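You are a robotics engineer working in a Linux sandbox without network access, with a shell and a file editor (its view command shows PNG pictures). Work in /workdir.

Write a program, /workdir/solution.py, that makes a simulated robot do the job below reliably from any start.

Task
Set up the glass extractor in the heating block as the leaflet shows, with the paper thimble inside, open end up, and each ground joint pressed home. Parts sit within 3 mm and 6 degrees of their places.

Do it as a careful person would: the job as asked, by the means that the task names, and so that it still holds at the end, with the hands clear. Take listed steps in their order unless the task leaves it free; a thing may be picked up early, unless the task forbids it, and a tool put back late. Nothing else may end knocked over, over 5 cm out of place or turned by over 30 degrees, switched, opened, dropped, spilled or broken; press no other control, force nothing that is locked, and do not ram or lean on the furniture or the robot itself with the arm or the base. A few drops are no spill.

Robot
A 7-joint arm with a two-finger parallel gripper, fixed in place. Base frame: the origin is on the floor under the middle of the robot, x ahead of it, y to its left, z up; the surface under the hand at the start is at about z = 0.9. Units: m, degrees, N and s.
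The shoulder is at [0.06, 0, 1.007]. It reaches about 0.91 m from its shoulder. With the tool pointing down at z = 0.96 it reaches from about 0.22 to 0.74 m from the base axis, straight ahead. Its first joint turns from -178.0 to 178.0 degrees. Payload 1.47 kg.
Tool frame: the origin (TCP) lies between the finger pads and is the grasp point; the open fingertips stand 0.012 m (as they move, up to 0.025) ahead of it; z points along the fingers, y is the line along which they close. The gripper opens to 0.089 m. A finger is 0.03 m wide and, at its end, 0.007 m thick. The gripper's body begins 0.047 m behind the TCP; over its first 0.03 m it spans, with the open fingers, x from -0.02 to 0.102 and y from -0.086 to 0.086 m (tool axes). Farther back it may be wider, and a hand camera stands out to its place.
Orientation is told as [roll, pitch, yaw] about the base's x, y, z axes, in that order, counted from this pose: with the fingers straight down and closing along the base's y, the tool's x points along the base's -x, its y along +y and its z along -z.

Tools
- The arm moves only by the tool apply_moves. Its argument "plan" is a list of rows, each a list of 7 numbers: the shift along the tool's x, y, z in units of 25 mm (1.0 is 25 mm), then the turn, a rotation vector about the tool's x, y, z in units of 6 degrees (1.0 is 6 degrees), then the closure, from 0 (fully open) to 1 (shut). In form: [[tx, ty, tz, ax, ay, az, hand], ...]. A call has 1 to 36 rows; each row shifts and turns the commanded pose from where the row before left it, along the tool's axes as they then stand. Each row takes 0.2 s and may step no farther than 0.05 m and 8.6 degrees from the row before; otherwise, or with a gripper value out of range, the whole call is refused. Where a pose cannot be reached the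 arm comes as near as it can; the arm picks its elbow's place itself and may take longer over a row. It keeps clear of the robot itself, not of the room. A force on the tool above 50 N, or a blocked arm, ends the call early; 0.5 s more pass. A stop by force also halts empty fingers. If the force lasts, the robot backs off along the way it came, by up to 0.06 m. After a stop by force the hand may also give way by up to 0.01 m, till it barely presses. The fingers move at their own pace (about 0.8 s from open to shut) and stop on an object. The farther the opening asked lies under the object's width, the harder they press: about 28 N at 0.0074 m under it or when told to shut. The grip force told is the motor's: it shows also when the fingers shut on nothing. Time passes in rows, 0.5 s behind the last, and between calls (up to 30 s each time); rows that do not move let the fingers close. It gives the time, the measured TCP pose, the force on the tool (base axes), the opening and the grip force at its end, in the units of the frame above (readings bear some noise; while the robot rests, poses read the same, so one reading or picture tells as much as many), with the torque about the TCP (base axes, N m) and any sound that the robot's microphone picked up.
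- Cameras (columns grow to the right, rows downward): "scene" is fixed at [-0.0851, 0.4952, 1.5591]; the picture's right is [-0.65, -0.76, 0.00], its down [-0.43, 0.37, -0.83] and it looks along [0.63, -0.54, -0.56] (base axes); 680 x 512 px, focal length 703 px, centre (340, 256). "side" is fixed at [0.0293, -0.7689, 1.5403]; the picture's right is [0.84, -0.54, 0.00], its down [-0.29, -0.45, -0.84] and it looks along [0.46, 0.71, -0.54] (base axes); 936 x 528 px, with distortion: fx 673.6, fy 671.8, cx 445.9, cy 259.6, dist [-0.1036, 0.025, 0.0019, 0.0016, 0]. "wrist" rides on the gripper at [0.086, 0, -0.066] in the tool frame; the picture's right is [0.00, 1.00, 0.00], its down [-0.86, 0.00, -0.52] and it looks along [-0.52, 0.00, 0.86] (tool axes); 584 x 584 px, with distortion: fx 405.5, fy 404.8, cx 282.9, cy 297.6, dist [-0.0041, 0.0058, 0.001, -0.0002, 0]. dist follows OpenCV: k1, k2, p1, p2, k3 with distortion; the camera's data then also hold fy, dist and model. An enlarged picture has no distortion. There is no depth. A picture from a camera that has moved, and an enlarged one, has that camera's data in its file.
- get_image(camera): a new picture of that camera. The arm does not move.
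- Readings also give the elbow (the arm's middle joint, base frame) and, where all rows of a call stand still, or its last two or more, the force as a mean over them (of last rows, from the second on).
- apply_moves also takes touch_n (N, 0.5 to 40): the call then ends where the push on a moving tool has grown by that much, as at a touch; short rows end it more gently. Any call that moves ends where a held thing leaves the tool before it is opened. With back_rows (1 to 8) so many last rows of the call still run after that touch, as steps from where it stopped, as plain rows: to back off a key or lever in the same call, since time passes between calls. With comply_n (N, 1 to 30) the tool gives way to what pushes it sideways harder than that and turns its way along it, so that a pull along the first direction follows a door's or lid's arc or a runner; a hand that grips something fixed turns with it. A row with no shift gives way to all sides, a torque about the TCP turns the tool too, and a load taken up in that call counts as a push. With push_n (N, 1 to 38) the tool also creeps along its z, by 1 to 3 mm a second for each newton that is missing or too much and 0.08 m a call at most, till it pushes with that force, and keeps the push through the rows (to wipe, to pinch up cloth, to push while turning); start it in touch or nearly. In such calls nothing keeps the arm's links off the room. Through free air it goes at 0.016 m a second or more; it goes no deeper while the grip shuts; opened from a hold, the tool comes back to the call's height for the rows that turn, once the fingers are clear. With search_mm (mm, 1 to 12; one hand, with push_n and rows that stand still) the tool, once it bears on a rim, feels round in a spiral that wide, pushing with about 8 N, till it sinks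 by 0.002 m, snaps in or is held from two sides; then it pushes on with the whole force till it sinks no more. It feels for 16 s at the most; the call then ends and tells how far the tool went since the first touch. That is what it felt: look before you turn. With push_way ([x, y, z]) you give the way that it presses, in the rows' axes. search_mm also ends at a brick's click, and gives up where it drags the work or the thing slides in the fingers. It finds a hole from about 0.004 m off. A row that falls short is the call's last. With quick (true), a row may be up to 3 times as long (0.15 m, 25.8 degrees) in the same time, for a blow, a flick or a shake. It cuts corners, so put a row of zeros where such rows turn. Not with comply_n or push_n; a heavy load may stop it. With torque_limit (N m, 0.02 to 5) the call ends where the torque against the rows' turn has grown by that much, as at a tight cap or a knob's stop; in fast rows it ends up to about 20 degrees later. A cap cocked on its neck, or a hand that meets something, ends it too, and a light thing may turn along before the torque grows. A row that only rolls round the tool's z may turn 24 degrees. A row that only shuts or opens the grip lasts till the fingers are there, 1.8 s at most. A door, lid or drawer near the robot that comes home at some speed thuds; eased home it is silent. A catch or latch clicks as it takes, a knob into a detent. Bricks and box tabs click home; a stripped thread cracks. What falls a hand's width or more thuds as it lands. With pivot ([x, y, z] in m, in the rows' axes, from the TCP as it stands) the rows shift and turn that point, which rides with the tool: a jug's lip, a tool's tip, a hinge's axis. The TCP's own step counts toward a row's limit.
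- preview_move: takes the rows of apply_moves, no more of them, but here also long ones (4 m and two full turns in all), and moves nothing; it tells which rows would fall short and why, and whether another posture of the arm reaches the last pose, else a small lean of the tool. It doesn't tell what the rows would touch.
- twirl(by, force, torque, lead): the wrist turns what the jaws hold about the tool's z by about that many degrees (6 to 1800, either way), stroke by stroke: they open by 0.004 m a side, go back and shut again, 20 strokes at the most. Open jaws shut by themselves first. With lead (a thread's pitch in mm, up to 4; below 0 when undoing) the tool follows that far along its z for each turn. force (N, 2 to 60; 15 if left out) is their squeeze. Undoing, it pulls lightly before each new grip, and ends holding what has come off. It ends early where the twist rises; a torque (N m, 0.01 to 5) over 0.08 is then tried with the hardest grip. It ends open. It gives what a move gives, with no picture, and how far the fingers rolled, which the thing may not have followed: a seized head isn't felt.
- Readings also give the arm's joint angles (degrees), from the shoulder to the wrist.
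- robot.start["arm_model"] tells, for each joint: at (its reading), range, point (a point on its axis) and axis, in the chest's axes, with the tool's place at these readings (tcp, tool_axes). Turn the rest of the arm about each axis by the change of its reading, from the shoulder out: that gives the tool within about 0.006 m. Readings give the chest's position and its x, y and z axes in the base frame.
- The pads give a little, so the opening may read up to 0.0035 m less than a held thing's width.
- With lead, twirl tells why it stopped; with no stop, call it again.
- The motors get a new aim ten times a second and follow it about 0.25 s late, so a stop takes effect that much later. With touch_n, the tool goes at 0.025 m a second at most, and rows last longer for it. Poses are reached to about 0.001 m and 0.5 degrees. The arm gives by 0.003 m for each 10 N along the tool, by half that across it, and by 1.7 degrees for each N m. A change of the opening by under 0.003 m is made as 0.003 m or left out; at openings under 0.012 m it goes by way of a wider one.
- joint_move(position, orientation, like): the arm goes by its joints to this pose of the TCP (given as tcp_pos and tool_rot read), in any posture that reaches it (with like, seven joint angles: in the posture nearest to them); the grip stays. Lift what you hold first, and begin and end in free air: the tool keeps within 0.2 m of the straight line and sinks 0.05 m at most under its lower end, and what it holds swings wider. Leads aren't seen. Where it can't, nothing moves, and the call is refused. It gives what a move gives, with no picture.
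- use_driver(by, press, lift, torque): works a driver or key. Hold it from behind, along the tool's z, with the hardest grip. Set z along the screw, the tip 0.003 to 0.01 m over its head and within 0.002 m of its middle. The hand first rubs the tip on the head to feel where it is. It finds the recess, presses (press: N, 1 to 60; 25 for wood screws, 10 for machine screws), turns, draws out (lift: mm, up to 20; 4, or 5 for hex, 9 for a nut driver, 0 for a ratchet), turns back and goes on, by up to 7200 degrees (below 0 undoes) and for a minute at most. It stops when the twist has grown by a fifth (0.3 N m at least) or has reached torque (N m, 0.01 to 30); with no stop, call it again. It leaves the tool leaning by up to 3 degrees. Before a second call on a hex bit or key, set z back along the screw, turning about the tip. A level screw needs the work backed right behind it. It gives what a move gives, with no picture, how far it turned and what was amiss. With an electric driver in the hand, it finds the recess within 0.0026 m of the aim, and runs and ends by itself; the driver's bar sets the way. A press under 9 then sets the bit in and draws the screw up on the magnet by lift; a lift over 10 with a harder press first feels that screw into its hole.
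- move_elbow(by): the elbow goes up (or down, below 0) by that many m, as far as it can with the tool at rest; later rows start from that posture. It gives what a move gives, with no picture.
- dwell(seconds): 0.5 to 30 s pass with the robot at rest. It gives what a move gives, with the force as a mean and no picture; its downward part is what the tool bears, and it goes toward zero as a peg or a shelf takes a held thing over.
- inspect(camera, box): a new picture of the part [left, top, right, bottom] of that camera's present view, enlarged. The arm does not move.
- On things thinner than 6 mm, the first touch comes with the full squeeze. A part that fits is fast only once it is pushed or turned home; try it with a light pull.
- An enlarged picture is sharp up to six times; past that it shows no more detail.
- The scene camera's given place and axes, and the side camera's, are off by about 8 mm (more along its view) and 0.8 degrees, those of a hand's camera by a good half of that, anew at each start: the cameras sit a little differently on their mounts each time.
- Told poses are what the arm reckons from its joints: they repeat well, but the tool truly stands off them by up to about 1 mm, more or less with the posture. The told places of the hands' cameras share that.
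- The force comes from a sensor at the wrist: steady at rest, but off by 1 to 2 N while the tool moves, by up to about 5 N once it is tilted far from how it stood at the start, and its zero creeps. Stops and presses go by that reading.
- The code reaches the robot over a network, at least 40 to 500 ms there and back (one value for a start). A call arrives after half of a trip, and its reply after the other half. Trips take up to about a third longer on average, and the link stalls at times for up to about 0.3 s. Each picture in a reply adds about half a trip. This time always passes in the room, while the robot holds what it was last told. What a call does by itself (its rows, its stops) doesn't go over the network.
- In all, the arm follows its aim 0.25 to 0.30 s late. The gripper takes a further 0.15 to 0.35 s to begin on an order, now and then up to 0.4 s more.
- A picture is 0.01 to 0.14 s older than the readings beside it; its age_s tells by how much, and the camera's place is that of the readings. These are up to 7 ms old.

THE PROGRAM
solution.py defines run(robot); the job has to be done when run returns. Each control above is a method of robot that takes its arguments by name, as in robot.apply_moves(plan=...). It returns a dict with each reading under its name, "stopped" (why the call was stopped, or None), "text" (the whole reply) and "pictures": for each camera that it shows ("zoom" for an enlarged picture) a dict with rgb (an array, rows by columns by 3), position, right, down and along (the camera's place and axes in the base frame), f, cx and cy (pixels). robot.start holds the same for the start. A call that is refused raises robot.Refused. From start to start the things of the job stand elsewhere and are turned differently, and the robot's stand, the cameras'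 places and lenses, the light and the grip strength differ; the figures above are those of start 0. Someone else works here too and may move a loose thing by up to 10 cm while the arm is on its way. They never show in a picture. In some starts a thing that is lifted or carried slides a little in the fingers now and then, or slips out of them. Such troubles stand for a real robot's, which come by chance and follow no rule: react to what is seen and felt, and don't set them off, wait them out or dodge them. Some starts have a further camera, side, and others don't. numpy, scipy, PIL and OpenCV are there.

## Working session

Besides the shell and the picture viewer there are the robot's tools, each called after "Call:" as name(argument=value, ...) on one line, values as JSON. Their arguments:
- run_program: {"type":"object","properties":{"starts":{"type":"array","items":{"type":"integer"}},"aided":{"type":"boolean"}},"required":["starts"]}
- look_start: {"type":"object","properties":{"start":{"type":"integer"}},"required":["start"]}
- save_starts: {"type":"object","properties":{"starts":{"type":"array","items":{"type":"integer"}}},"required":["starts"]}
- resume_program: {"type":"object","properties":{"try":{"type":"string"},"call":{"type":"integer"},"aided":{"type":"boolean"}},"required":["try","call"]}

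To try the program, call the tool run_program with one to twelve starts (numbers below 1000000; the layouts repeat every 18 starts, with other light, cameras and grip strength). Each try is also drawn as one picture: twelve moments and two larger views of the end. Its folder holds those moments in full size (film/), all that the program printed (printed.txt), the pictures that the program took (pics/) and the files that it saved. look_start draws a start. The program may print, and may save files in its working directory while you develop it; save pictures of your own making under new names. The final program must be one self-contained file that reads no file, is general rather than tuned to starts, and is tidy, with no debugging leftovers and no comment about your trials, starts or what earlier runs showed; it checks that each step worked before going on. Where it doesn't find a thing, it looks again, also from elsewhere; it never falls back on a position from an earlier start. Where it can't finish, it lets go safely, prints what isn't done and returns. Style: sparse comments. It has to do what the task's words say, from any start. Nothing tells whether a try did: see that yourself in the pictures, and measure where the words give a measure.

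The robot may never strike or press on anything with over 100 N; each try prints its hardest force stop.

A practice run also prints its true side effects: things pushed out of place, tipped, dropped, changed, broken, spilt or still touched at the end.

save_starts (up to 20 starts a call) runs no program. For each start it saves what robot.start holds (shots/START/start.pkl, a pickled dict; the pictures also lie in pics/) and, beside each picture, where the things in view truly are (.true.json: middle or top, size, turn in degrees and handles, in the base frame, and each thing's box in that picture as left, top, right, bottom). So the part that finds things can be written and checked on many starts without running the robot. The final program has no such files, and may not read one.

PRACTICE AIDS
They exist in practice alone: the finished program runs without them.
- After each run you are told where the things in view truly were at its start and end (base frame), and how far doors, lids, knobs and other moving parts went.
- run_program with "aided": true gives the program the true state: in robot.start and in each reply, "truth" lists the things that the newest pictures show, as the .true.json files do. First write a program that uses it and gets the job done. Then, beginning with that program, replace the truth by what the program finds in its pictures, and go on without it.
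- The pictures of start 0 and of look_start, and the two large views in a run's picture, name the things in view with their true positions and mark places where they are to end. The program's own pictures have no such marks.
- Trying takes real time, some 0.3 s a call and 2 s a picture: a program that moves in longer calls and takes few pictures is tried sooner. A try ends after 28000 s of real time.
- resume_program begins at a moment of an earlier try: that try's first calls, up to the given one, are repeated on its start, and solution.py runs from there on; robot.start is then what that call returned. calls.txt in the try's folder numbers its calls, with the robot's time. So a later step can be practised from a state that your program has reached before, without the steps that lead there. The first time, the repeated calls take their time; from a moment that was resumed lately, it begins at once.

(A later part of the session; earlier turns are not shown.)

View /workdir/tmp/a.png

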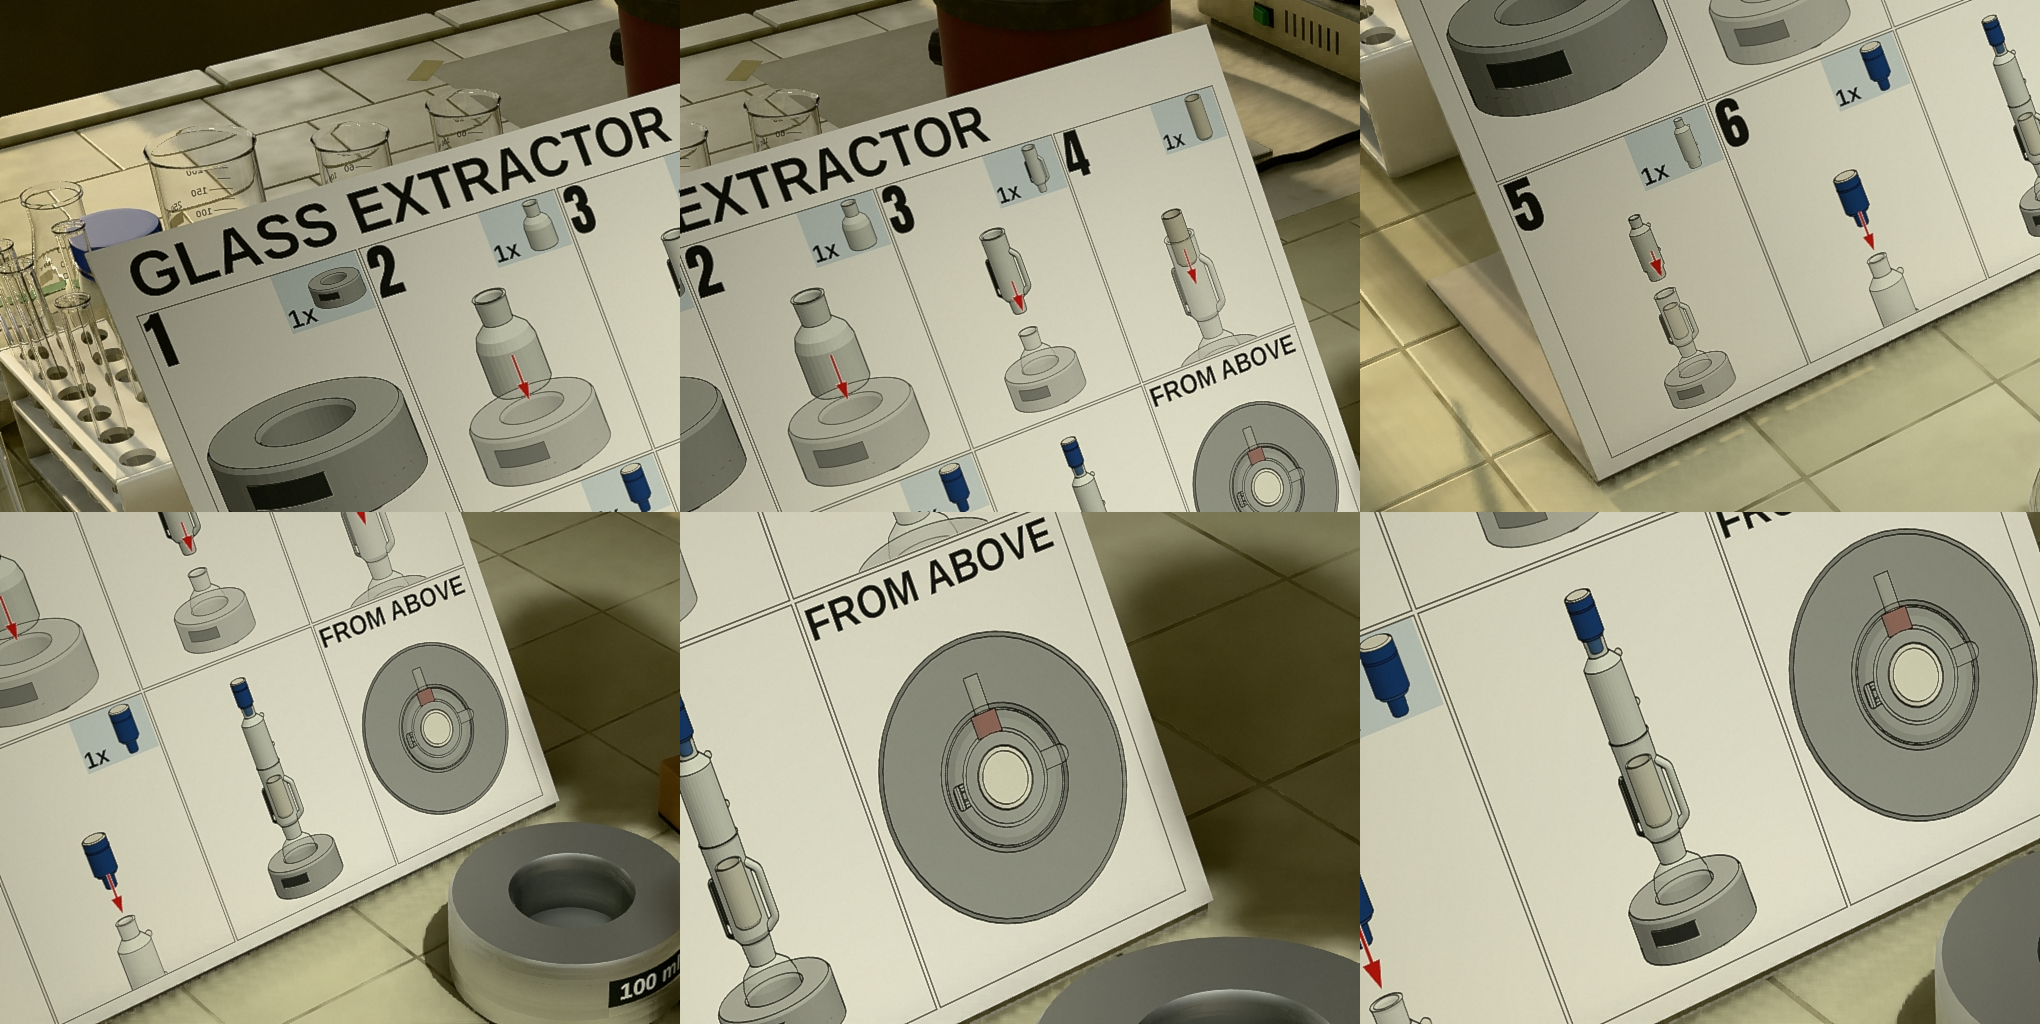

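View /workdir/tmp/b.png

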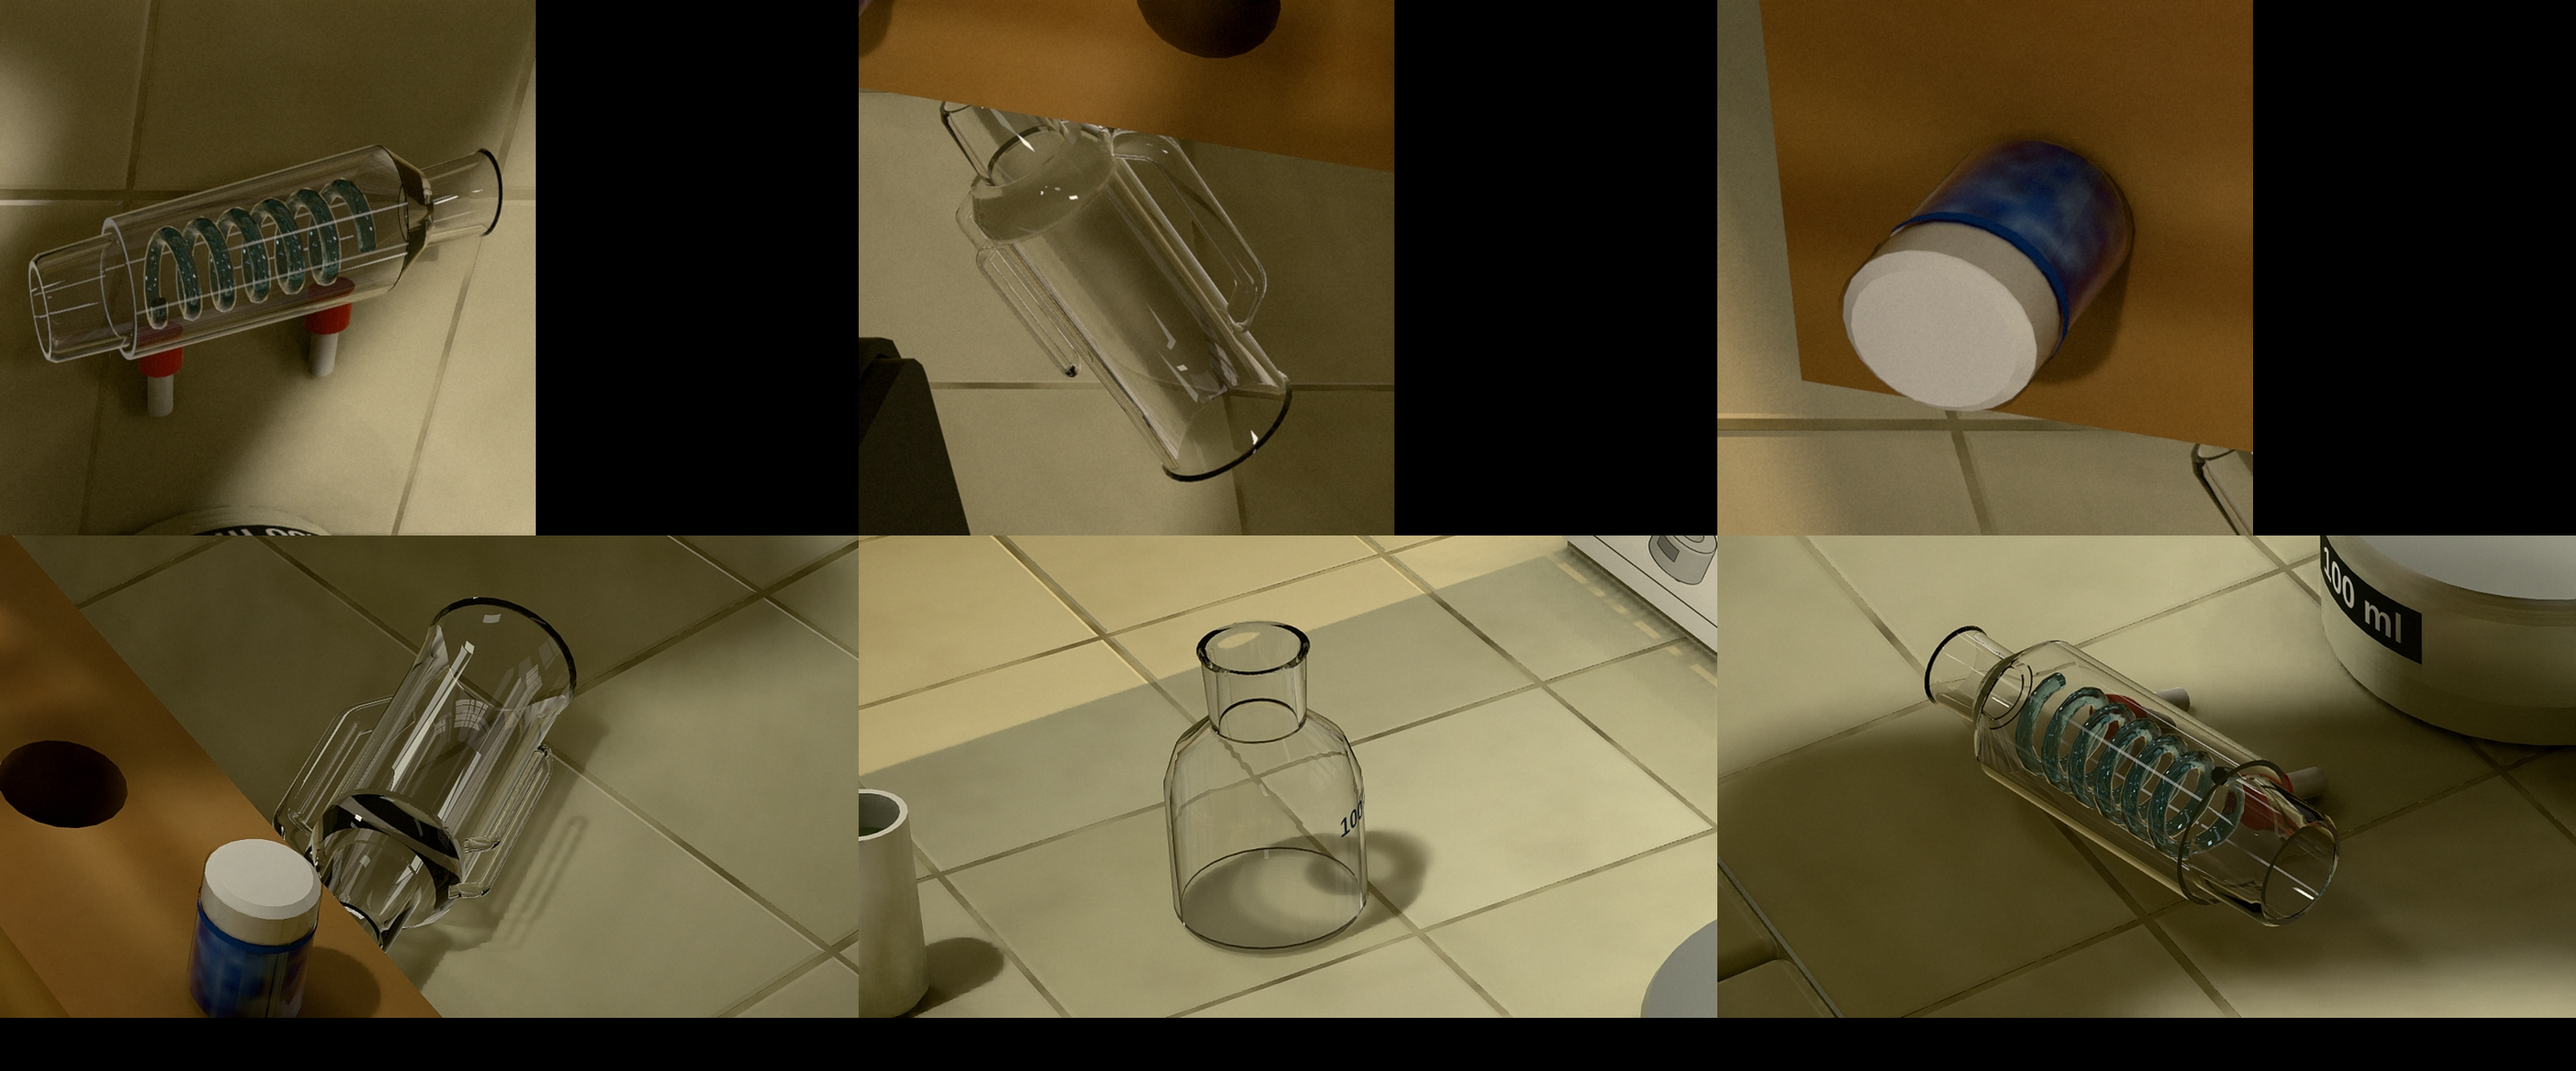

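```bash
cd /workdir
cat > solution.py <<'E'
import numpy as np, time, pickle
from scipy.spatial.transform import Rotation as Rot
R0=np.diag([-1.,1,-1])
def pose(r):
    T=np.eye(4); T[:3,:3]=Rot.from_euler('xyz',r['tool_rot'],degrees=True).as_matrix()@R0; T[:3,3]=r['tcp_pos']; return T
def mk(p,rpy):
    return pose({'tcp_pos':p,'tool_rot':rpy})
def rows(A,B,h,step=0.03,ang=7):
    rv=Rot.from_matrix(A[:3,:3].T@B[:3,:3]).as_rotvec(); d=B[:3,3]-A[:3,3]
    n=max(1,int(np.ceil(max(np.linalg.norm(d)/step,np.degrees(np.linalg.norm(rv))/ang))))
    out=[]
    for i in range(n):
        R=A[:3,:3]@Rot.from_rotvec(rv*i/n).as_matrix()
        out.append([*(R.T@d/n/0.025),*(np.degrees(rv)/n/6),h])
    return [[float(x) for x in r] for r in out]
def run(robot):
    st={'r':robot.start}
    def go(B,h=0):
        A=pose(st['r']); t=time.time()
        p=rows(A,B,h)
        print('preview',robot.preview_move(plan=p))
        r=robot.apply_moves(plan=p); st['r']=r
        print(round(time.time()-t,2),list(r['pictures']),r['text'],'\nwanted',B[:3,3],'\n')
        return r
    go(mk([0.44,-0.078,1.08],[0,0,0]))
    robot.inspect(camera='wrist',box=[100,50,480,430])
    go(mk([0.44,-0.078,1.08],[0,0,0]),0.5)
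    go(mk([0.44,-0.078,1.08],[0,0,0]),1)
    go(mk([0.44,-0.078,1.08],[0,0,0]),0)
    go(mk([0.44,-0.2,1.08],[20,-30,40]),0)
    t=time.time()
    r=robot.joint_move(position=[0.6,-0.334,1.08],orientation=[0,0,0]); st['r']=r
    print(time.time()-t,r)
    r=robot.dwell(seconds=1); print(r)
    r=robot.get_image(camera='wrist'); print({k:v for k,v in r.items() if k!='pictures'})
E
```

```text
(no output)
```

Call:
run_program(starts=[0])

```text
start 0: the program ran to its end; ended at 16 s after 14 calls; force stops 0; side effects: none; picture: runs/003_start0/film.png
truly, at the start (base frame, m): heating block middle [0.53, -0.064, 0.923], turned -91.0 degrees; extraction flask middle [0.454, 0.128, 0.942], turned 47.0 degrees; paper thimble middle [0.341, 0.145, 0.93], turned -100.0 degrees; extractor body middle [0.625, -0.334, 0.918], turned 114.0 degrees; coil condenser middle [0.404, -0.078, 0.915], turned 15.0 degrees; drying tube middle [0.521, -0.375, 0.948], turned -101.0 degrees; glassware holder middle [0.536, -0.297, 0.918], turned -101.0 degrees; leaflet middle [0.733, 0.06, 1.033], turned -90.0 degrees
truly, at the end (base frame, m): heating block middle [0.53, -0.064, 0.923], turned -91.0 degrees; extraction flask middle [0.454, 0.128, 0.942], turned 47.0 degrees; paper thimble middle [0.341, 0.145, 0.93], turned -100.0 degrees; extractor body middle [0.625, -0.334, 0.918], turned 114.0 degrees; coil condenser middle [0.404, -0.078, 0.915], turned 15.0 degrees; drying tube middle [0.521, -0.375, 0.948], turned -101.0 degrees; glassware holder middle [0.536, -0.297, 0.918], turned -101.0 degrees; jet pump knob middle [0.924, -0.501, 1.184], turned to 0.0 degrees (shut 0.0, open 180.0); latex tubing middle [0.95, -0.536, 1.072]; filter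 flask middle [0.742, -0.701, 1.02], turned 90.0 degrees; leaflet middle [0.733, 0.06, 1.033], turned -90.0 degrees
truly, parts that move: jet pump knob turns from 0 (shut) to 180 (open) degrees: 0 at the start, 0 to 0 on the way, 0 at the end
 z of: [10.0, -350.0]
chest position: [0.0002, -0.0001, 1.0069]
chest axes: [[1.0, 0.0, -0.0001], [0.0, 1.0, 0.0], [0.0001, 0.0, 1.0]] 
wanted [ 0.44  -0.078  1.08 ] 

preview {'stopped': None, 'text': 'every row is in reach', 'every row is in reach': '', 'pictures': {}}
1.49 [] time_s: 11.2
tcp_pos: [0.4396, -0.1998, 1.0784]
tool_rot: [20.2, -30.1, 39.8]
ft_force: [0.5, 0.8, 0.4]
torque: [-0.11, 0.07, 0.03]
grip_width: 0.0887
grip_force: 0.1
joint angles: [-29.2, 1.8, -16.3, 100.3, 30.6, 97.5, 87.9]
elbow: [0.105, -0.0418, 1.2979]
joints allow a turn about the tool's z of: [80.0, -260.0]
chest position: [0.0001, -0.0001, 1.0069]
chest axes: [[1.0, 0.0, 0.0], [0.0, 1.0, 0.0], [0.0, 0.0, 1.0]] 
wanted [ 0.44 -0.2   1.08] 

1.055647611618042 {'stopped': None, 'text': 'time_s: 13.5\ntcp_pos: [0.6001, -0.3342, 1.0797]\ntool_rot: [0.2, 0.1, -0.1]\nft_force: [0.2, 0.1, 0.0]\ntorque: [-0.04, 0.03, 0.0]\ngrip_width: 0.0887\ngrip_force: 0.1\njoint angles: [-24.1, 44.7, -21.9, 34.6, 15.7, 102.6, 143.5]\nelbow: [0.272, -0.1159, 1.1812]\nchest position: [0.0001, -0.0001, 1.0069]\nchest axes: [[1.0, 0.0001, 0.0], [-0.0001, 1.0, 0.0], [0.0, 0.0, 1.0]]', 'time_s': 13.5, 'tcp_pos': [0.6001, -0.3342, 1.0797], 'tool_rot': [0.2, 0.1, -0.1], 'ft_force': [0.2, 0.1, 0.0], 'torque': [-0.04, 0.03, 0.0], 'grip_width': 0.0887, 'grip_force': 0.1, 'joint angles': [-24.1, 44.7, -21.9, 34.6, 15.7, 102.6, 143.5], 'elbow': [0.272, -0.1159, 1.1812], 'chest position': [0.0001, -0.0001, 1.0069], 'chest axes': [[1.0, 0.0001, 0.0], [-0.0001, 1.0, 0.0], [0.0, 0.0, 1.0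]], 'pictures': {}}
{'stopped': None, 'text': 'time_s: 15.3\ntcp_pos: [0.6, -0.3339, 1.0797]\ntool_rot: [0.2, 0.1, 0.0]\nft_force: [0.5, 0.1, -0.1]\nmean force: [0.23, 0.04, -0.1]\ntorque: [-0.01, 0.06, -0.01]\ngrip_width: 0.0887\ngrip_force: 0.2\njoint angles: [-24.1, 44.6, -21.9, 34.8, 15.7, 102.5, 143.4]\nelbow: [0.272, -0.1159, 1.1812]\nchest position: [0.0001, -0.0001, 1.0069]\nchest axes: [[1.0, 0.0, 0.0], [0.0, 1.0, 0.0], [0.0, 0.0, 1.0]]', 'time_s': 15.3, 'tcp_pos': [0.6, -0.3339, 1.0797], 'tool_rot': [0.2, 0.1, 0.0], 'ft_force': [0.5, 0.1, -0.1], 'mean force': [0.23, 0.04, -0.1], 'torque': [-0.01, 0.06, -0.01], 'grip_width': 0.0887, 'grip_force': 0.2, 'joint angles': [-24.1, 44.6, -21.9, 34.8, 15.7, 102.5, 143.4], 'elbow': [0.272, -0.1159, 1.1812], 'chest position': [0.0001, -0.0001, 1.0069], 'chest axes': [[1.0, 0.0, 0.0], [0.0, 1.0, 0.0], [0.0, 0.0, 1.0]], 'pictures': {}}
{'stopped': None, 'text': 'taken', 'taken': ''}
```

```bash
cd /workdir; grep -v chest runs/003_start0/printed.txt | head -70; cat runs/003_start0/calls.txt; ls runs/003_start0/pics
```

```text
preview {'stopped': None, 'text': 'every row is in reach', 'every row is in reach': '', 'pictures': {}}
1.07 [] time_s: 2.2
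tcp_pos: [0.4394, -0.0783, 1.0794]
tool_rot: [-0.1, 0.0, 0.1]
ft_force: [0.1, 0.1, 0.2]
torque: [-0.01, 0.01, -0.01]
grip_width: 0.0887
grip_force: 0.1
joint angles: [-25.1, -18.0, 11.3, 116.4, 3.4, 81.3, 165.0]
elbow: [0.0269, 0.027, 1.3019]
joints allow a turn about the tool's z of: [10.0, -360.0]
wanted [ 0.44  -0.078  1.08 ] 

preview {'stopped': None, 'text': 'every row is in reach', 'every row is in reach': '', 'pictures': {}}
1.01 [] time_s: 4.6
tcp_pos: [0.4403, -0.0774, 1.0805]
tool_rot: [0.0, 0.0, 0.1]
ft_force: [0.6, 0.0, 0.0]
torque: [-0.02, 0.09, -0.01]
grip_width: 0.0449
grip_force: 0.2
joint angles: [-25.1, -18.0, 11.3, 116.2, 3.5, 81.4, 165.1]
elbow: [0.0269, 0.027, 1.3019]
joints allow a turn about the tool's z of: [10.0, -360.0]
wanted [ 0.44  -0.078  1.08 ] 

preview {'stopped': None, 'text': 'every row is in reach', 'every row is in reach': '', 'pictures': {}}
0.94 [] time_s: 6.4
tcp_pos: [0.4395, -0.0783, 1.0803]
tool_rot: [0.0, -0.1, -0.3]
ft_force: [0.4, -0.3, 0.0]
torque: [0.05, 0.06, -0.02]
grip_width: 0.0
grip_force: 22.8
joint angles: [-25.2, -18.1, 11.3, 116.3, 3.5, 81.4, 165.3]
elbow: [0.0262, 0.0271, 1.3019]
joints allow a turn about the tool's z of: [10.0, -360.0]
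wanted [ 0.44  -0.078  1.08 ] 

preview {'stopped': None, 'text': 'every row is in reach', 'every row is in reach': '', 'pictures': {}}
1.34 [] time_s: 8.3
tcp_pos: [0.4406, -0.0783, 1.0803]
tool_rot: [0.1, 0.1, 0.2]
ft_force: [0.5, 0.1, -0.1]
torque: [-0.03, 0.07, 0.01]
grip_width: 0.0887
grip_force: 0.3
joint angles: [-25.1, -17.7, 11.2, 116.0, 3.5, 81.6, 164.9]
elbow: [0.028, 0.0261, 1.3019]
joints allow a turn about the tool's z of: [10.0, -350.0]
wanted [ 0.44  -0.078  1.08 ] 

preview {'stopped': None, 'text': 'every row is in reach', 'every row is in reach': '', 'pictures': {}}
1.49 [] time_s: 11.2
tcp_pos: [0.4396, -0.1998, 1.0784]
tool_rot: [20.2, -30.1, 39.8]
ft_force: [0.5, 0.8, 0.4]
torque: [-0.11, 0.07, 0.03]
grip_width: 0.0887
grip_force: 0.1
joint angles: [-29.2, 1.8, -16.3, 100.3, 30.6, 97.5, 87.9]
elbow: [0.105, -0.0418, 1.2979]
joints allow a turn about the tool's z of: [80.0, -260.0]
wanted [ 0.44 -0.2   1.08] 

{'stopped': None, 'text': 'taken', 'taken': ''}
1 0.2 s preview_move
2 2.2 s apply_moves
3 2.6 s inspect
4 3.0 s preview_move
5 4.6 s apply_moves
6 4.9 s preview_move
7 6.4 s apply_moves
8 6.7 s preview_move
9 8.3 s apply_moves
10 8.6 s preview_move
11 11.2 s apply_moves
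12 13.5 s joint_move
13 15.3 s dwell
14 15.6 s get_image
000_scene.json
000_scene.png
000_side.json
000_side.png
000_wrist.json
000_wrist.png
003_zoom.json
003_zoom.png
016_wrist.json
016_wrist.png
```

```bash
cd /workdir; mkdir -p src; cat > src/base.py <<'E'
import numpy as np, time, pickle, cv2
from scipy.spatial.transform import Rotation as Rot
R0=np.diag([-1.,1,-1])
def pose(r):
    T=np.eye(4); T[:3,:3]=Rot.from_euler('xyz',r['tool_rot'],degrees=True).as_matrix()@R0; T[:3,3]=r['tcp_pos']; return T
def mk(p,rpy):
    return pose({'tcp_pos':p,'tool_rot':rpy})
def rpy(T): return [float(x) for x in Rot.from_matrix(T[:3,:3]@R0).as_euler('xyz',degrees=True)]
def rows(A,B,h,step=0.03,ang=7):
    rv=Rot.from_matrix(A[:3,:3].T@B[:3,:3]).as_rotvec(); d=B[:3,3]-A[:3,3]
    n=max(1,int(np.ceil(max(np.linalg.norm(d)/step,np.degrees(np.linalg.norm(rv))/ang))))
    out=[]
    for i in range(n):
        R=A[:3,:3]@Rot.from_rotvec(rv*i/n).as_matrix()
        out.append([*(R.T@d/n/0.025),*(np.degrees(rv)/n/6),h])
    return [[float(x) for x in r] for r in out]
CAM=np.eye(4); _a=np.radians(31.15)
CAM[:3,:3]=np.array([[0,1,0],[-np.cos(_a),0,-np.sin(_a)],[-np.sin(_a),0,np.cos(_a)]]).T; CAM[:3,3]=[0.086,0,-0.066]
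def view(target,az,el,dist):
    """tool pose whose camera looks at target; az: heading of the view, el: degrees below level"""
    az,el=np.radians([az,el])
    a=np.array([np.cos(az)*np.cos(el),np.sin(az)*np.cos(el),-np.sin(el)])
    r=np.array([-np.sin(az),np.cos(az),0]); d=np.cross(a,r)
    C=np.eye(4); C[:3,:3]=np.array([r,d,a]).T; C[:3,3]=np.array(target)-a*dist
    return C@np.linalg.inv(CAM)
def proj(p,X):
    X=np.atleast_2d(X)-p['position']; z=X@p['along']
    return np.c_[p['cx']+p['f']*(X@p['right'])/z,p['cy']+p['f']*(X@p['down'])/z]
E
cat src/base.py > solution.py; cat >> solution.py <<'E'
def run(robot):
    log=[]
    def shot(tag,target,az,el,dist,size):
        T=view(target,az,el,dist)
        try: r=robot.joint_move(position=[float(x) for x in T[:3,3]],orientation=rpy(T))
        except robot.Refused as e:
            print(tag,az,el,'refused',e); return
        h=405*size/dist/2
        z=robot.inspect(camera='wrist',box=[int(283-h),int(297-h),int(283+h),int(297+h)])['pictures']['zoom']
        log.append((tag,r,z)); print(tag,az,el,r['tcp_pos'],r['joint angles'],r['stopped'])
    for b in [(400,90,530,230)]:
        log.append(('grip',robot.start,robot.inspect(camera='side',box=list(b))['pictures']['zoom']))
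    log.append(('grip',robot.start,robot.inspect(camera='scene',box=[440,0,600,150])['pictures']['zoom']))
    for az,el in [(10,90),(105,80),(-75,75),(20,55)]: shot('cond',[0.404,-0.078,0.919],az,el,0.27,0.145)
    for az,el in [(0,88),(-66,70),(114,90),(-20,55)]: shot('body',[0.625,-0.334,0.919],az,el,0.28,0.145)
    for az,el in [(-30,85),(-60,45),(-10,40)]: shot('tube',[0.521,-0.375,0.955],az,el,0.28,0.07)
    for az,el in [(-30,85),(-60,55)]: shot('holder',[0.536,-0.297,0.936],az,el,0.3,0.26)
    for az,el in [(-10,88),(10,60),(-40,45)]: shot('block',[0.53,-0.064,0.94],az,el,0.3,0.15)
    for az,el in [(30,88),(30,60),(60,35),(90,35)]: shot('flask',[0.454,0.128,0.945],az,el,0.3,0.11)
    for az,el in [(30,88),(90,60),(90,35)]: shot('thimble',[0.341,0.145,0.93],az,el,0.28,0.08)
    pickle.dump(log,open('log.pkl','wb'))
E
```

```text
(no output)
```

Call:
run_program(starts=[0], aided=true)

```text
start 0: the program ran to its end; ended at 81 s after 43 calls; force stops 0; side effects: none; picture: runs/004_start0/film.png
truly, at the start (base frame, m): heating block middle [0.53, -0.064, 0.923], turned -91.0 degrees; extraction flask middle [0.454, 0.128, 0.942], turned 47.0 degrees; paper thimble middle [0.341, 0.145, 0.93], turned -100.0 degrees; extractor body middle [0.625, -0.334, 0.918], turned 114.0 degrees; coil condenser middle [0.404, -0.078, 0.915], turned 15.0 degrees; drying tube middle [0.521, -0.375, 0.948], turned -101.0 degrees; glassware holder middle [0.536, -0.297, 0.918], turned -101.0 degrees; leaflet middle [0.733, 0.06, 1.033], turned -90.0 degrees
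truly, at the end (base frame, m): heating block middle [0.53, -0.064, 0.923], turned -91.0 degrees; extraction flask middle [0.454, 0.128, 0.942], turned 47.0 degrees; paper thimble middle [0.341, 0.145, 0.93], turned -100.0 degrees; extractor body middle [0.625, -0.334, 0.918], turned 114.0 degrees; coil condenser middle [0.404, -0.078, 0.915], turned 15.0 degrees; drying tube middle [0.521, -0.375, 0.948], turned -101.0 degrees; leaflet middle [0.733, 0.06, 1.033], turned -90.0 degrees; glassware holder middle [0.536, -0.297, 0.918], turned -101.0 degrees
truly, parts that move: jet pump knob turns from 0 (shut) to 180 (open) degrees: 0 at the start, 0 to 0 on the way, 0 at the end
cond 10 90 [0.4426, -0.0712, 1.0879] [-122.2, -39.2, 87.9, 85.1, 16.9, 118.0, 132.5] None
cond 105 80 [0.4014, -0.0685, 1.0919] [-47.7, -41.0, 34.8, 129.3, 4.3, 74.4, 56.7] None
cond -75 75 [0.4029, -0.0723, 1.092] [82.0, -67.9, -53.0, 110.6, -36.8, 108.7, -71.2] None
cond 20 55 [0.3429, -0.1, 1.0801] [-60.4, -43.0, 25.4, 130.7, 20.5, 87.6, 118.2] None
body 0 88 refused it found no way there; nothing moved
body -66 70 refused it found no way there; nothing moved
body 114 90 [0.6095, -0.2978, 1.0987] [-26.5, 11.2, 5.1, 91.0, -26.5, 57.5, 54.7] None
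body -20 55 [0.5593, -0.3098, 1.0889] [2.5, 27.3, -50.3, 70.8, 22.0, 87.5, 156.0] None
tube -30 85 refused it found no way there; nothing moved
tube -60 45 [0.4716, -0.2893, 1.1096] [53.9, -23.8, -70.5, 101.4, -32.6, 77.5, -132.4] None
tube -10 40 [0.4112, -0.3557, 1.1002] [-53.5, -7.8, 2.8, 108.6, 13.8, 65.2, 135.2] None
holder -30 85 refused it found no way there; nothing moved
holder -60 55 [0.4952, -0.2261, 1.1217] [75.4, -25.9, -81.4, 90.3, -28.7, 91.1, -126.8] None
block -10 88 refused it found no way there; nothing moved
block 10 60 [0.4655, -0.0752, 1.1317] [-88.7, -27.0, 58.9, 99.6, 22.1, 95.9, 139.2] None
block -40 45 [0.4433, 0.0086, 1.109] [48.7, -31.6, -29.9, 120.6, -27.7, 81.3, -115.6] None
flask 30 88 [0.4822, 0.1434, 1.1457] [-8.5, 52.4, 97.4, 41.6, -55.7, 149.8, -159.4] None
flask 30 60 [0.3975, 0.0947, 1.1368] [-67.0, 58.6, 133.0, 105.7, -42.8, 116.0, -147.5] None
flask 60 35 [0.3837, 0.0065, 1.0919] [-132.2, 56.2, 141.3, 134.6, -16.4, 75.5, 139.9] None
flask 90 35 [0.4543, -0.0124, 1.0914] [-107.0, 46.3, 119.0, 112.7, -16.7, 85.6, 108.7] None
thimble 30 88 [0.3697, 0.1616, 1.1108] [-77.4, -35.0, 78.4, 89.7, 19.1, 122.4, 147.9] None
thimble 90 60 [0.3409, 0.0898, 1.1053] [-19.3, -39.3, 24.4, 124.3, 14.0, 92.5, 90.6] None
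thimble 90 35 [0.3406, 0.0208, 1.0652] [-20.0, -37.0, 3.1, 135.1, 24.7, 89.6, 70.6] None
```

```bash
cd /workdir; cat > src/viz.py <<'E'
import cv2, numpy as np
def mont(ims,n,name,scale=1):
    h=max(i.shape[0] for i in ims); w=max(i.shape[1] for i in ims)
    out=np.zeros(((len(ims)+n-1)//n*h,n*w,3),np.uint8)
    for j,im in enumerate(ims):
        if im.ndim==2: im=cv2.cvtColor(im,cv2.COLOR_GRAY2RGB)
        out[j//n*h:j//n*h+im.shape[0],j%n*w:j%n*w+im.shape[1]]=im
    if scale!=1: out=cv2.resize(out,None,fx=scale,fy=scale,interpolation=cv2.INTER_AREA)
    cv2.imwrite(name,out[...,::-1])
E
ls runs/004_start0; python3 -c "
import sys; sys.path.insert(0,'src')
from viz import *; import pickle
L=pickle.load(open('runs/004_start0/log.pkl','rb'))
print([(i,l[0]) for i,l in enumerate(L)])
mont([l[2]['rgb'] for l in L[2:8]],3,'tmp/a.png')
mont([l[2]['rgb'] for l in L[8:]],4,'tmp/b.png',0.8)
mont([l[2]['rgb'] for l in L[:2]],2,'tmp/c.png',0.8)
"
```

```text
calls.txt
film
film.png
log.pkl
pics
printed.txt
solution.py
[(0, 'grip'), (1, 'grip'), (2, 'cond'), (3, 'cond'), (4, 'cond'), (5, 'cond'), (6, 'body'), (7, 'body'), (8, 'tube'), (9, 'tube'), (10, 'holder'), (11, 'block'), (12, 'block'), (13, 'flask'), (14, 'flask'), (15, 'flask'), (16, 'flask'), (17, 'thimble'), (18, 'thimble'), (19, 'thimble')]
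```

View /workdir/tmp/a.png

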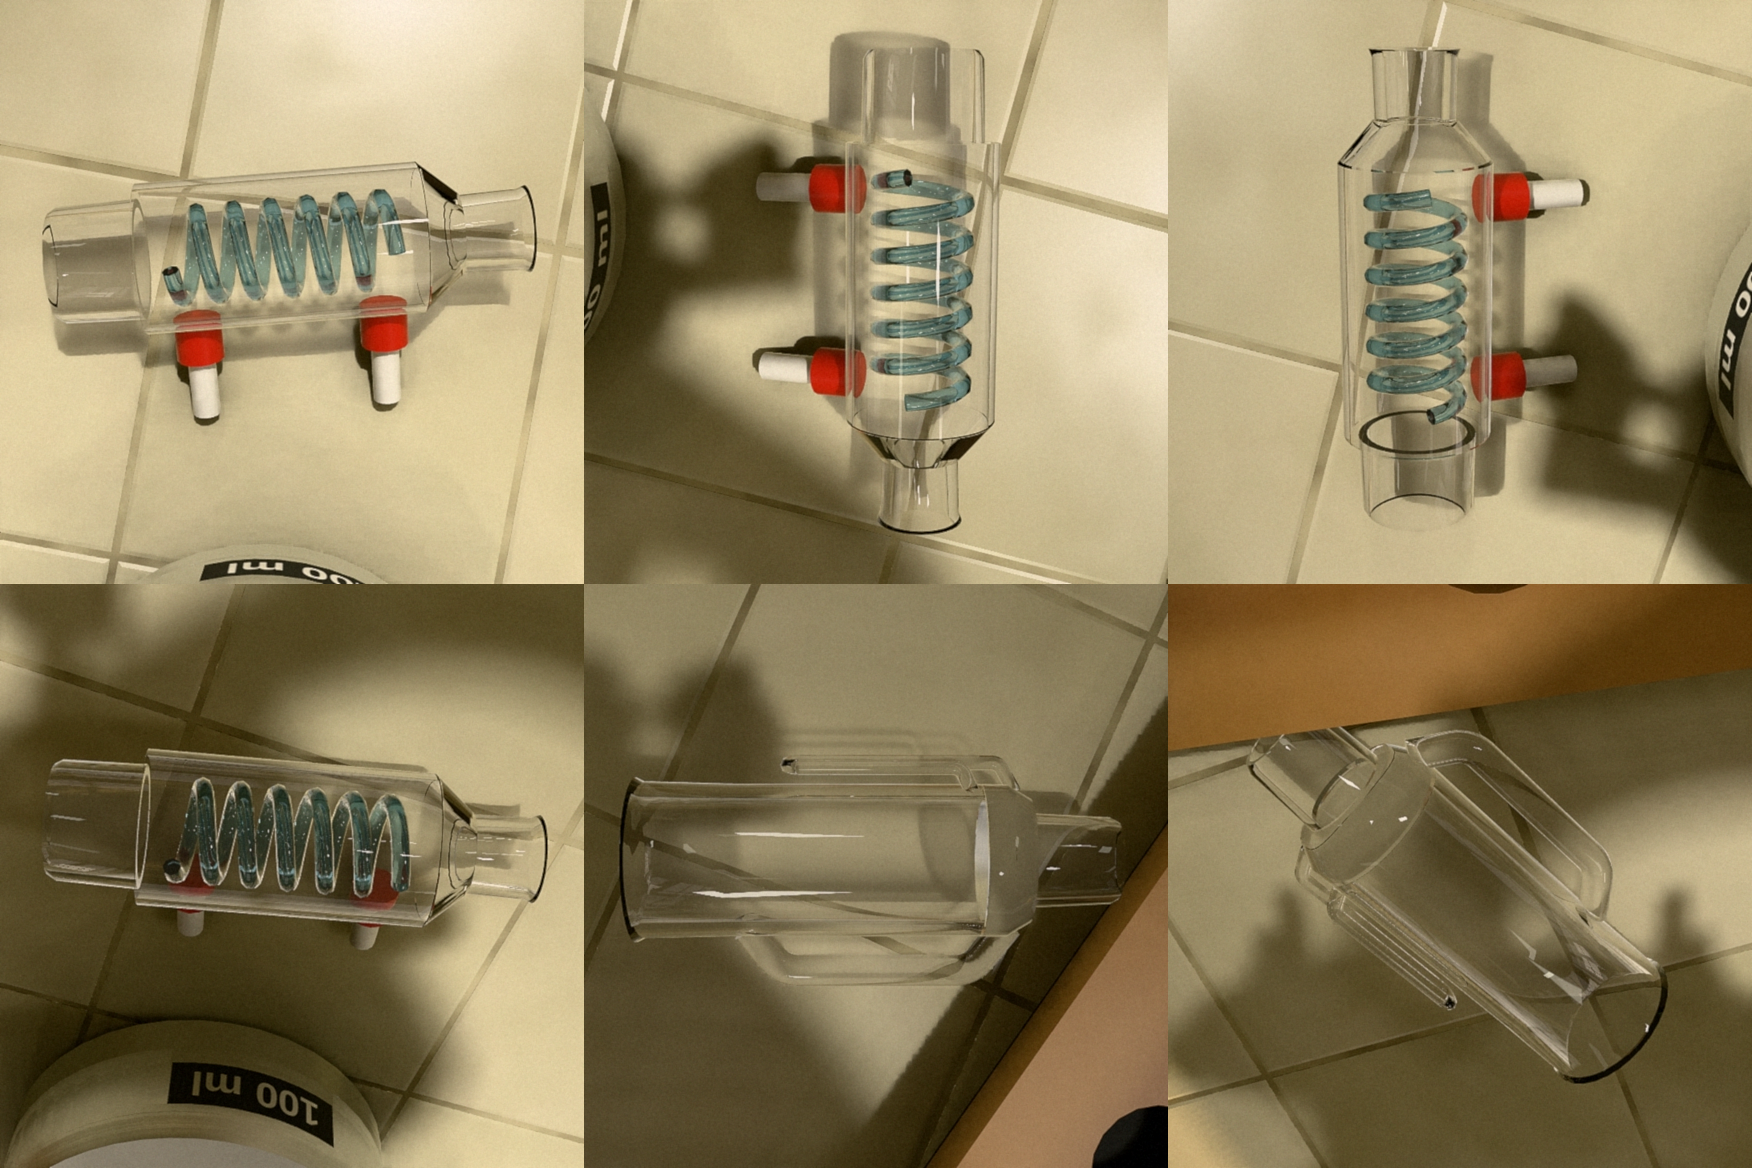

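View /workdir/tmp/b.png

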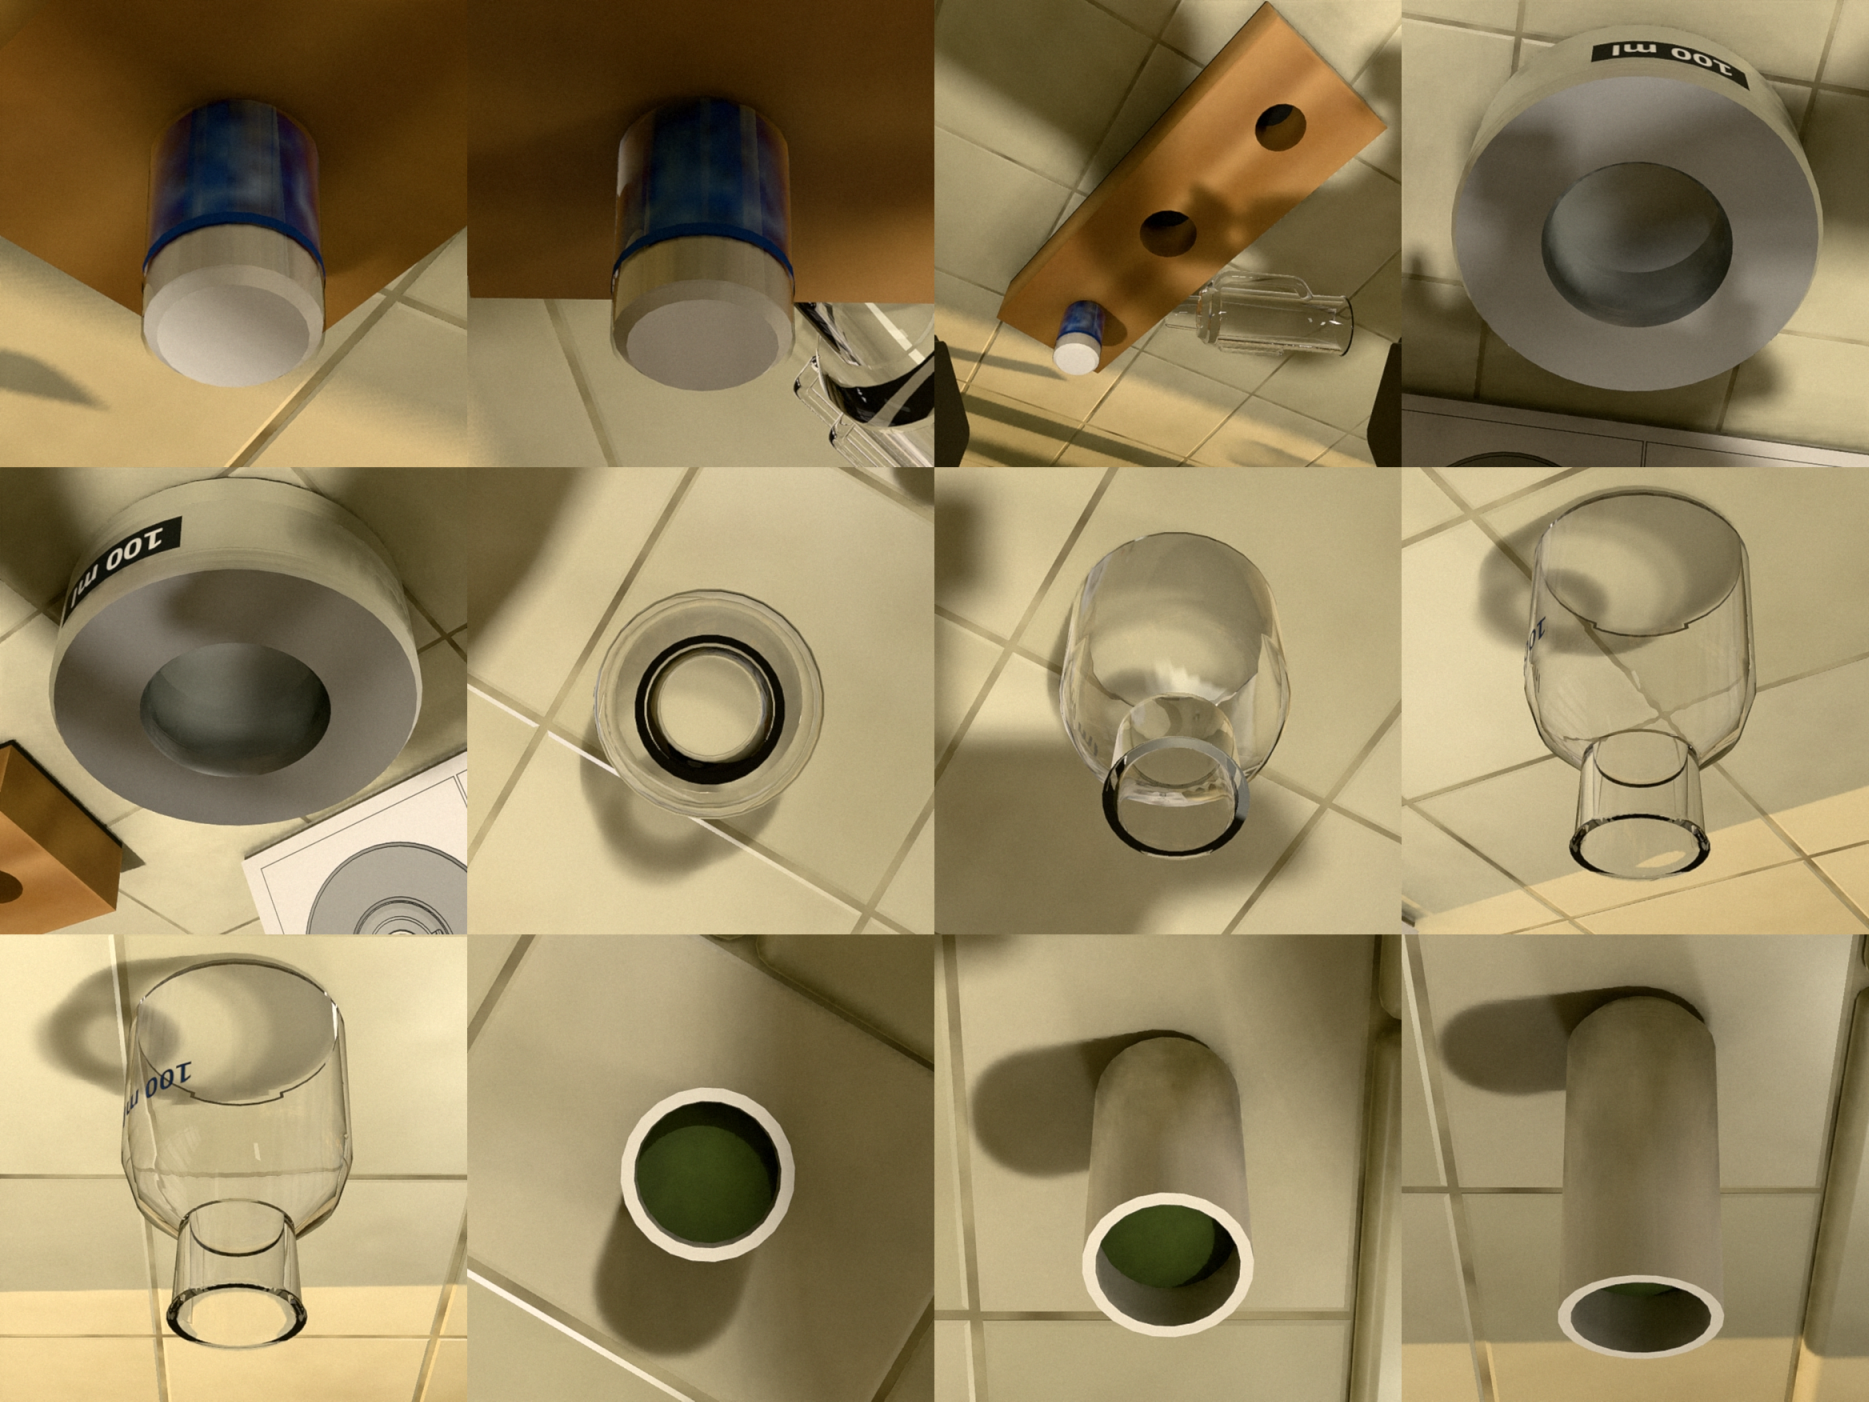

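View /workdir/tmp/c.png

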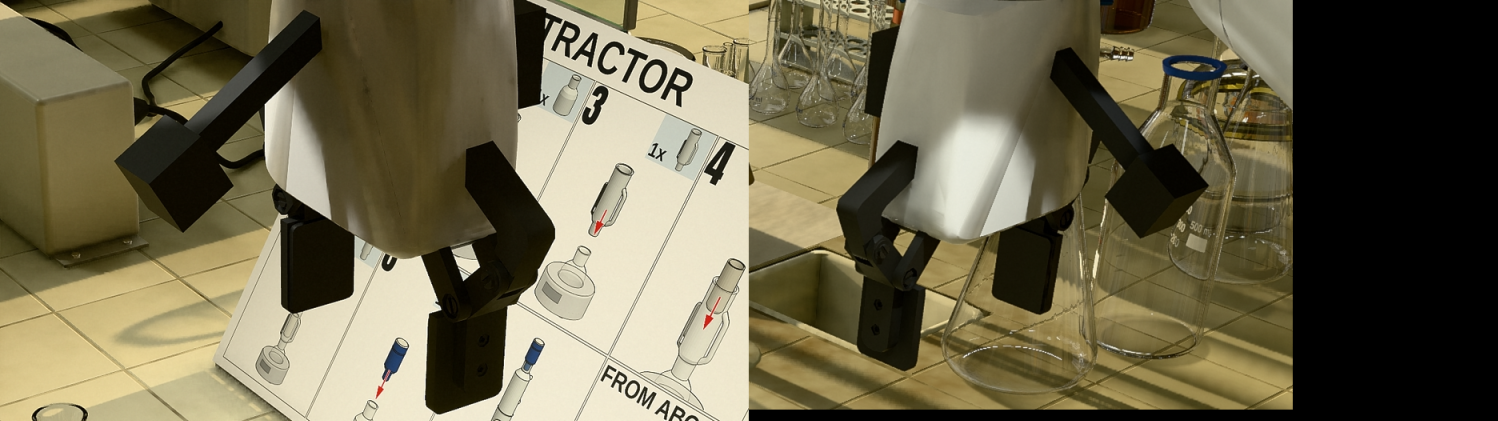

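```bash
cd /workdir; cat >> src/viz.py <<'E'
def rectify(p,o,u,v,ur,vr,s=8,grid=True):
    """plane through o spanned by u,v; ranges in mm; s px per mm"""
    U,V=np.meshgrid(np.arange(ur[0]*s,ur[1]*s)/s,np.arange(vr[0]*s,vr[1]*s)/s)
    X=np.array(o)+U[...,None]*1e-3*np.array(u)+V[...,None]*1e-3*np.array(v)-p['position']
    z=X@p['along']
    im=cv2.remap(p['rgb'],(p['cx']-0.5+p['f']*(X@p['right'])/z).astype('f4'),(p['cy']-0.5+p['f']*(X@p['down'])/z).astype('f4'),cv2.INTER_CUBIC)
    if grid:
        ov=im.copy()
        for a in range(ur[0],ur[1]):
            if a%10==0: cv2.line(ov,((a-ur[0])*s,0),((a-ur[0])*s,9999),(0,255,255),1); cv2.putText(im,str(a),((a-ur[0])*s+2,12),0,0.45,(255,0,255),1);cv2.putText(ov,str(a),((a-ur[0])*s+2,12),0,0.45,(255,0,255),1)
        for a in range(vr[0],vr[1]):
            if a%10==0: cv2.line(ov,(0,(a-vr[0])*s),(9999,(a-vr[0])*s),(0,255,255),1); cv2.putText(im,str(a),(2,(a-vr[0])*s-2),0,0.45,(255,0,255),1);cv2.putText(ov,str(a),(2,(a-vr[0])*s-2),0,0.45,(255,0,255),1)
        im=cv2.addWeighted(im,0.75,ov,0.25,0)
    return im
E
python3 -c "
import sys; sys.path.insert(0,'src')
from viz import *; import pickle
L=pickle.load(open('runs/004_start0/log.pkl','rb'))
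def d(a): a=np.radians(a); return np.array([np.cos(a),np.sin(a),0])
a=rectify(L[2][2],[0.397,-0.080,0.919],d(105),d(15),(-70,70),(-30,50),10)
b=rectify(L[6][2],[0.625,-0.334,0.919],d(-156+180),d(114+180),(-70,70),(-40,40),10)
mont([a,b],1,'tmp/a.png')
"
```

```text
(no output)
```

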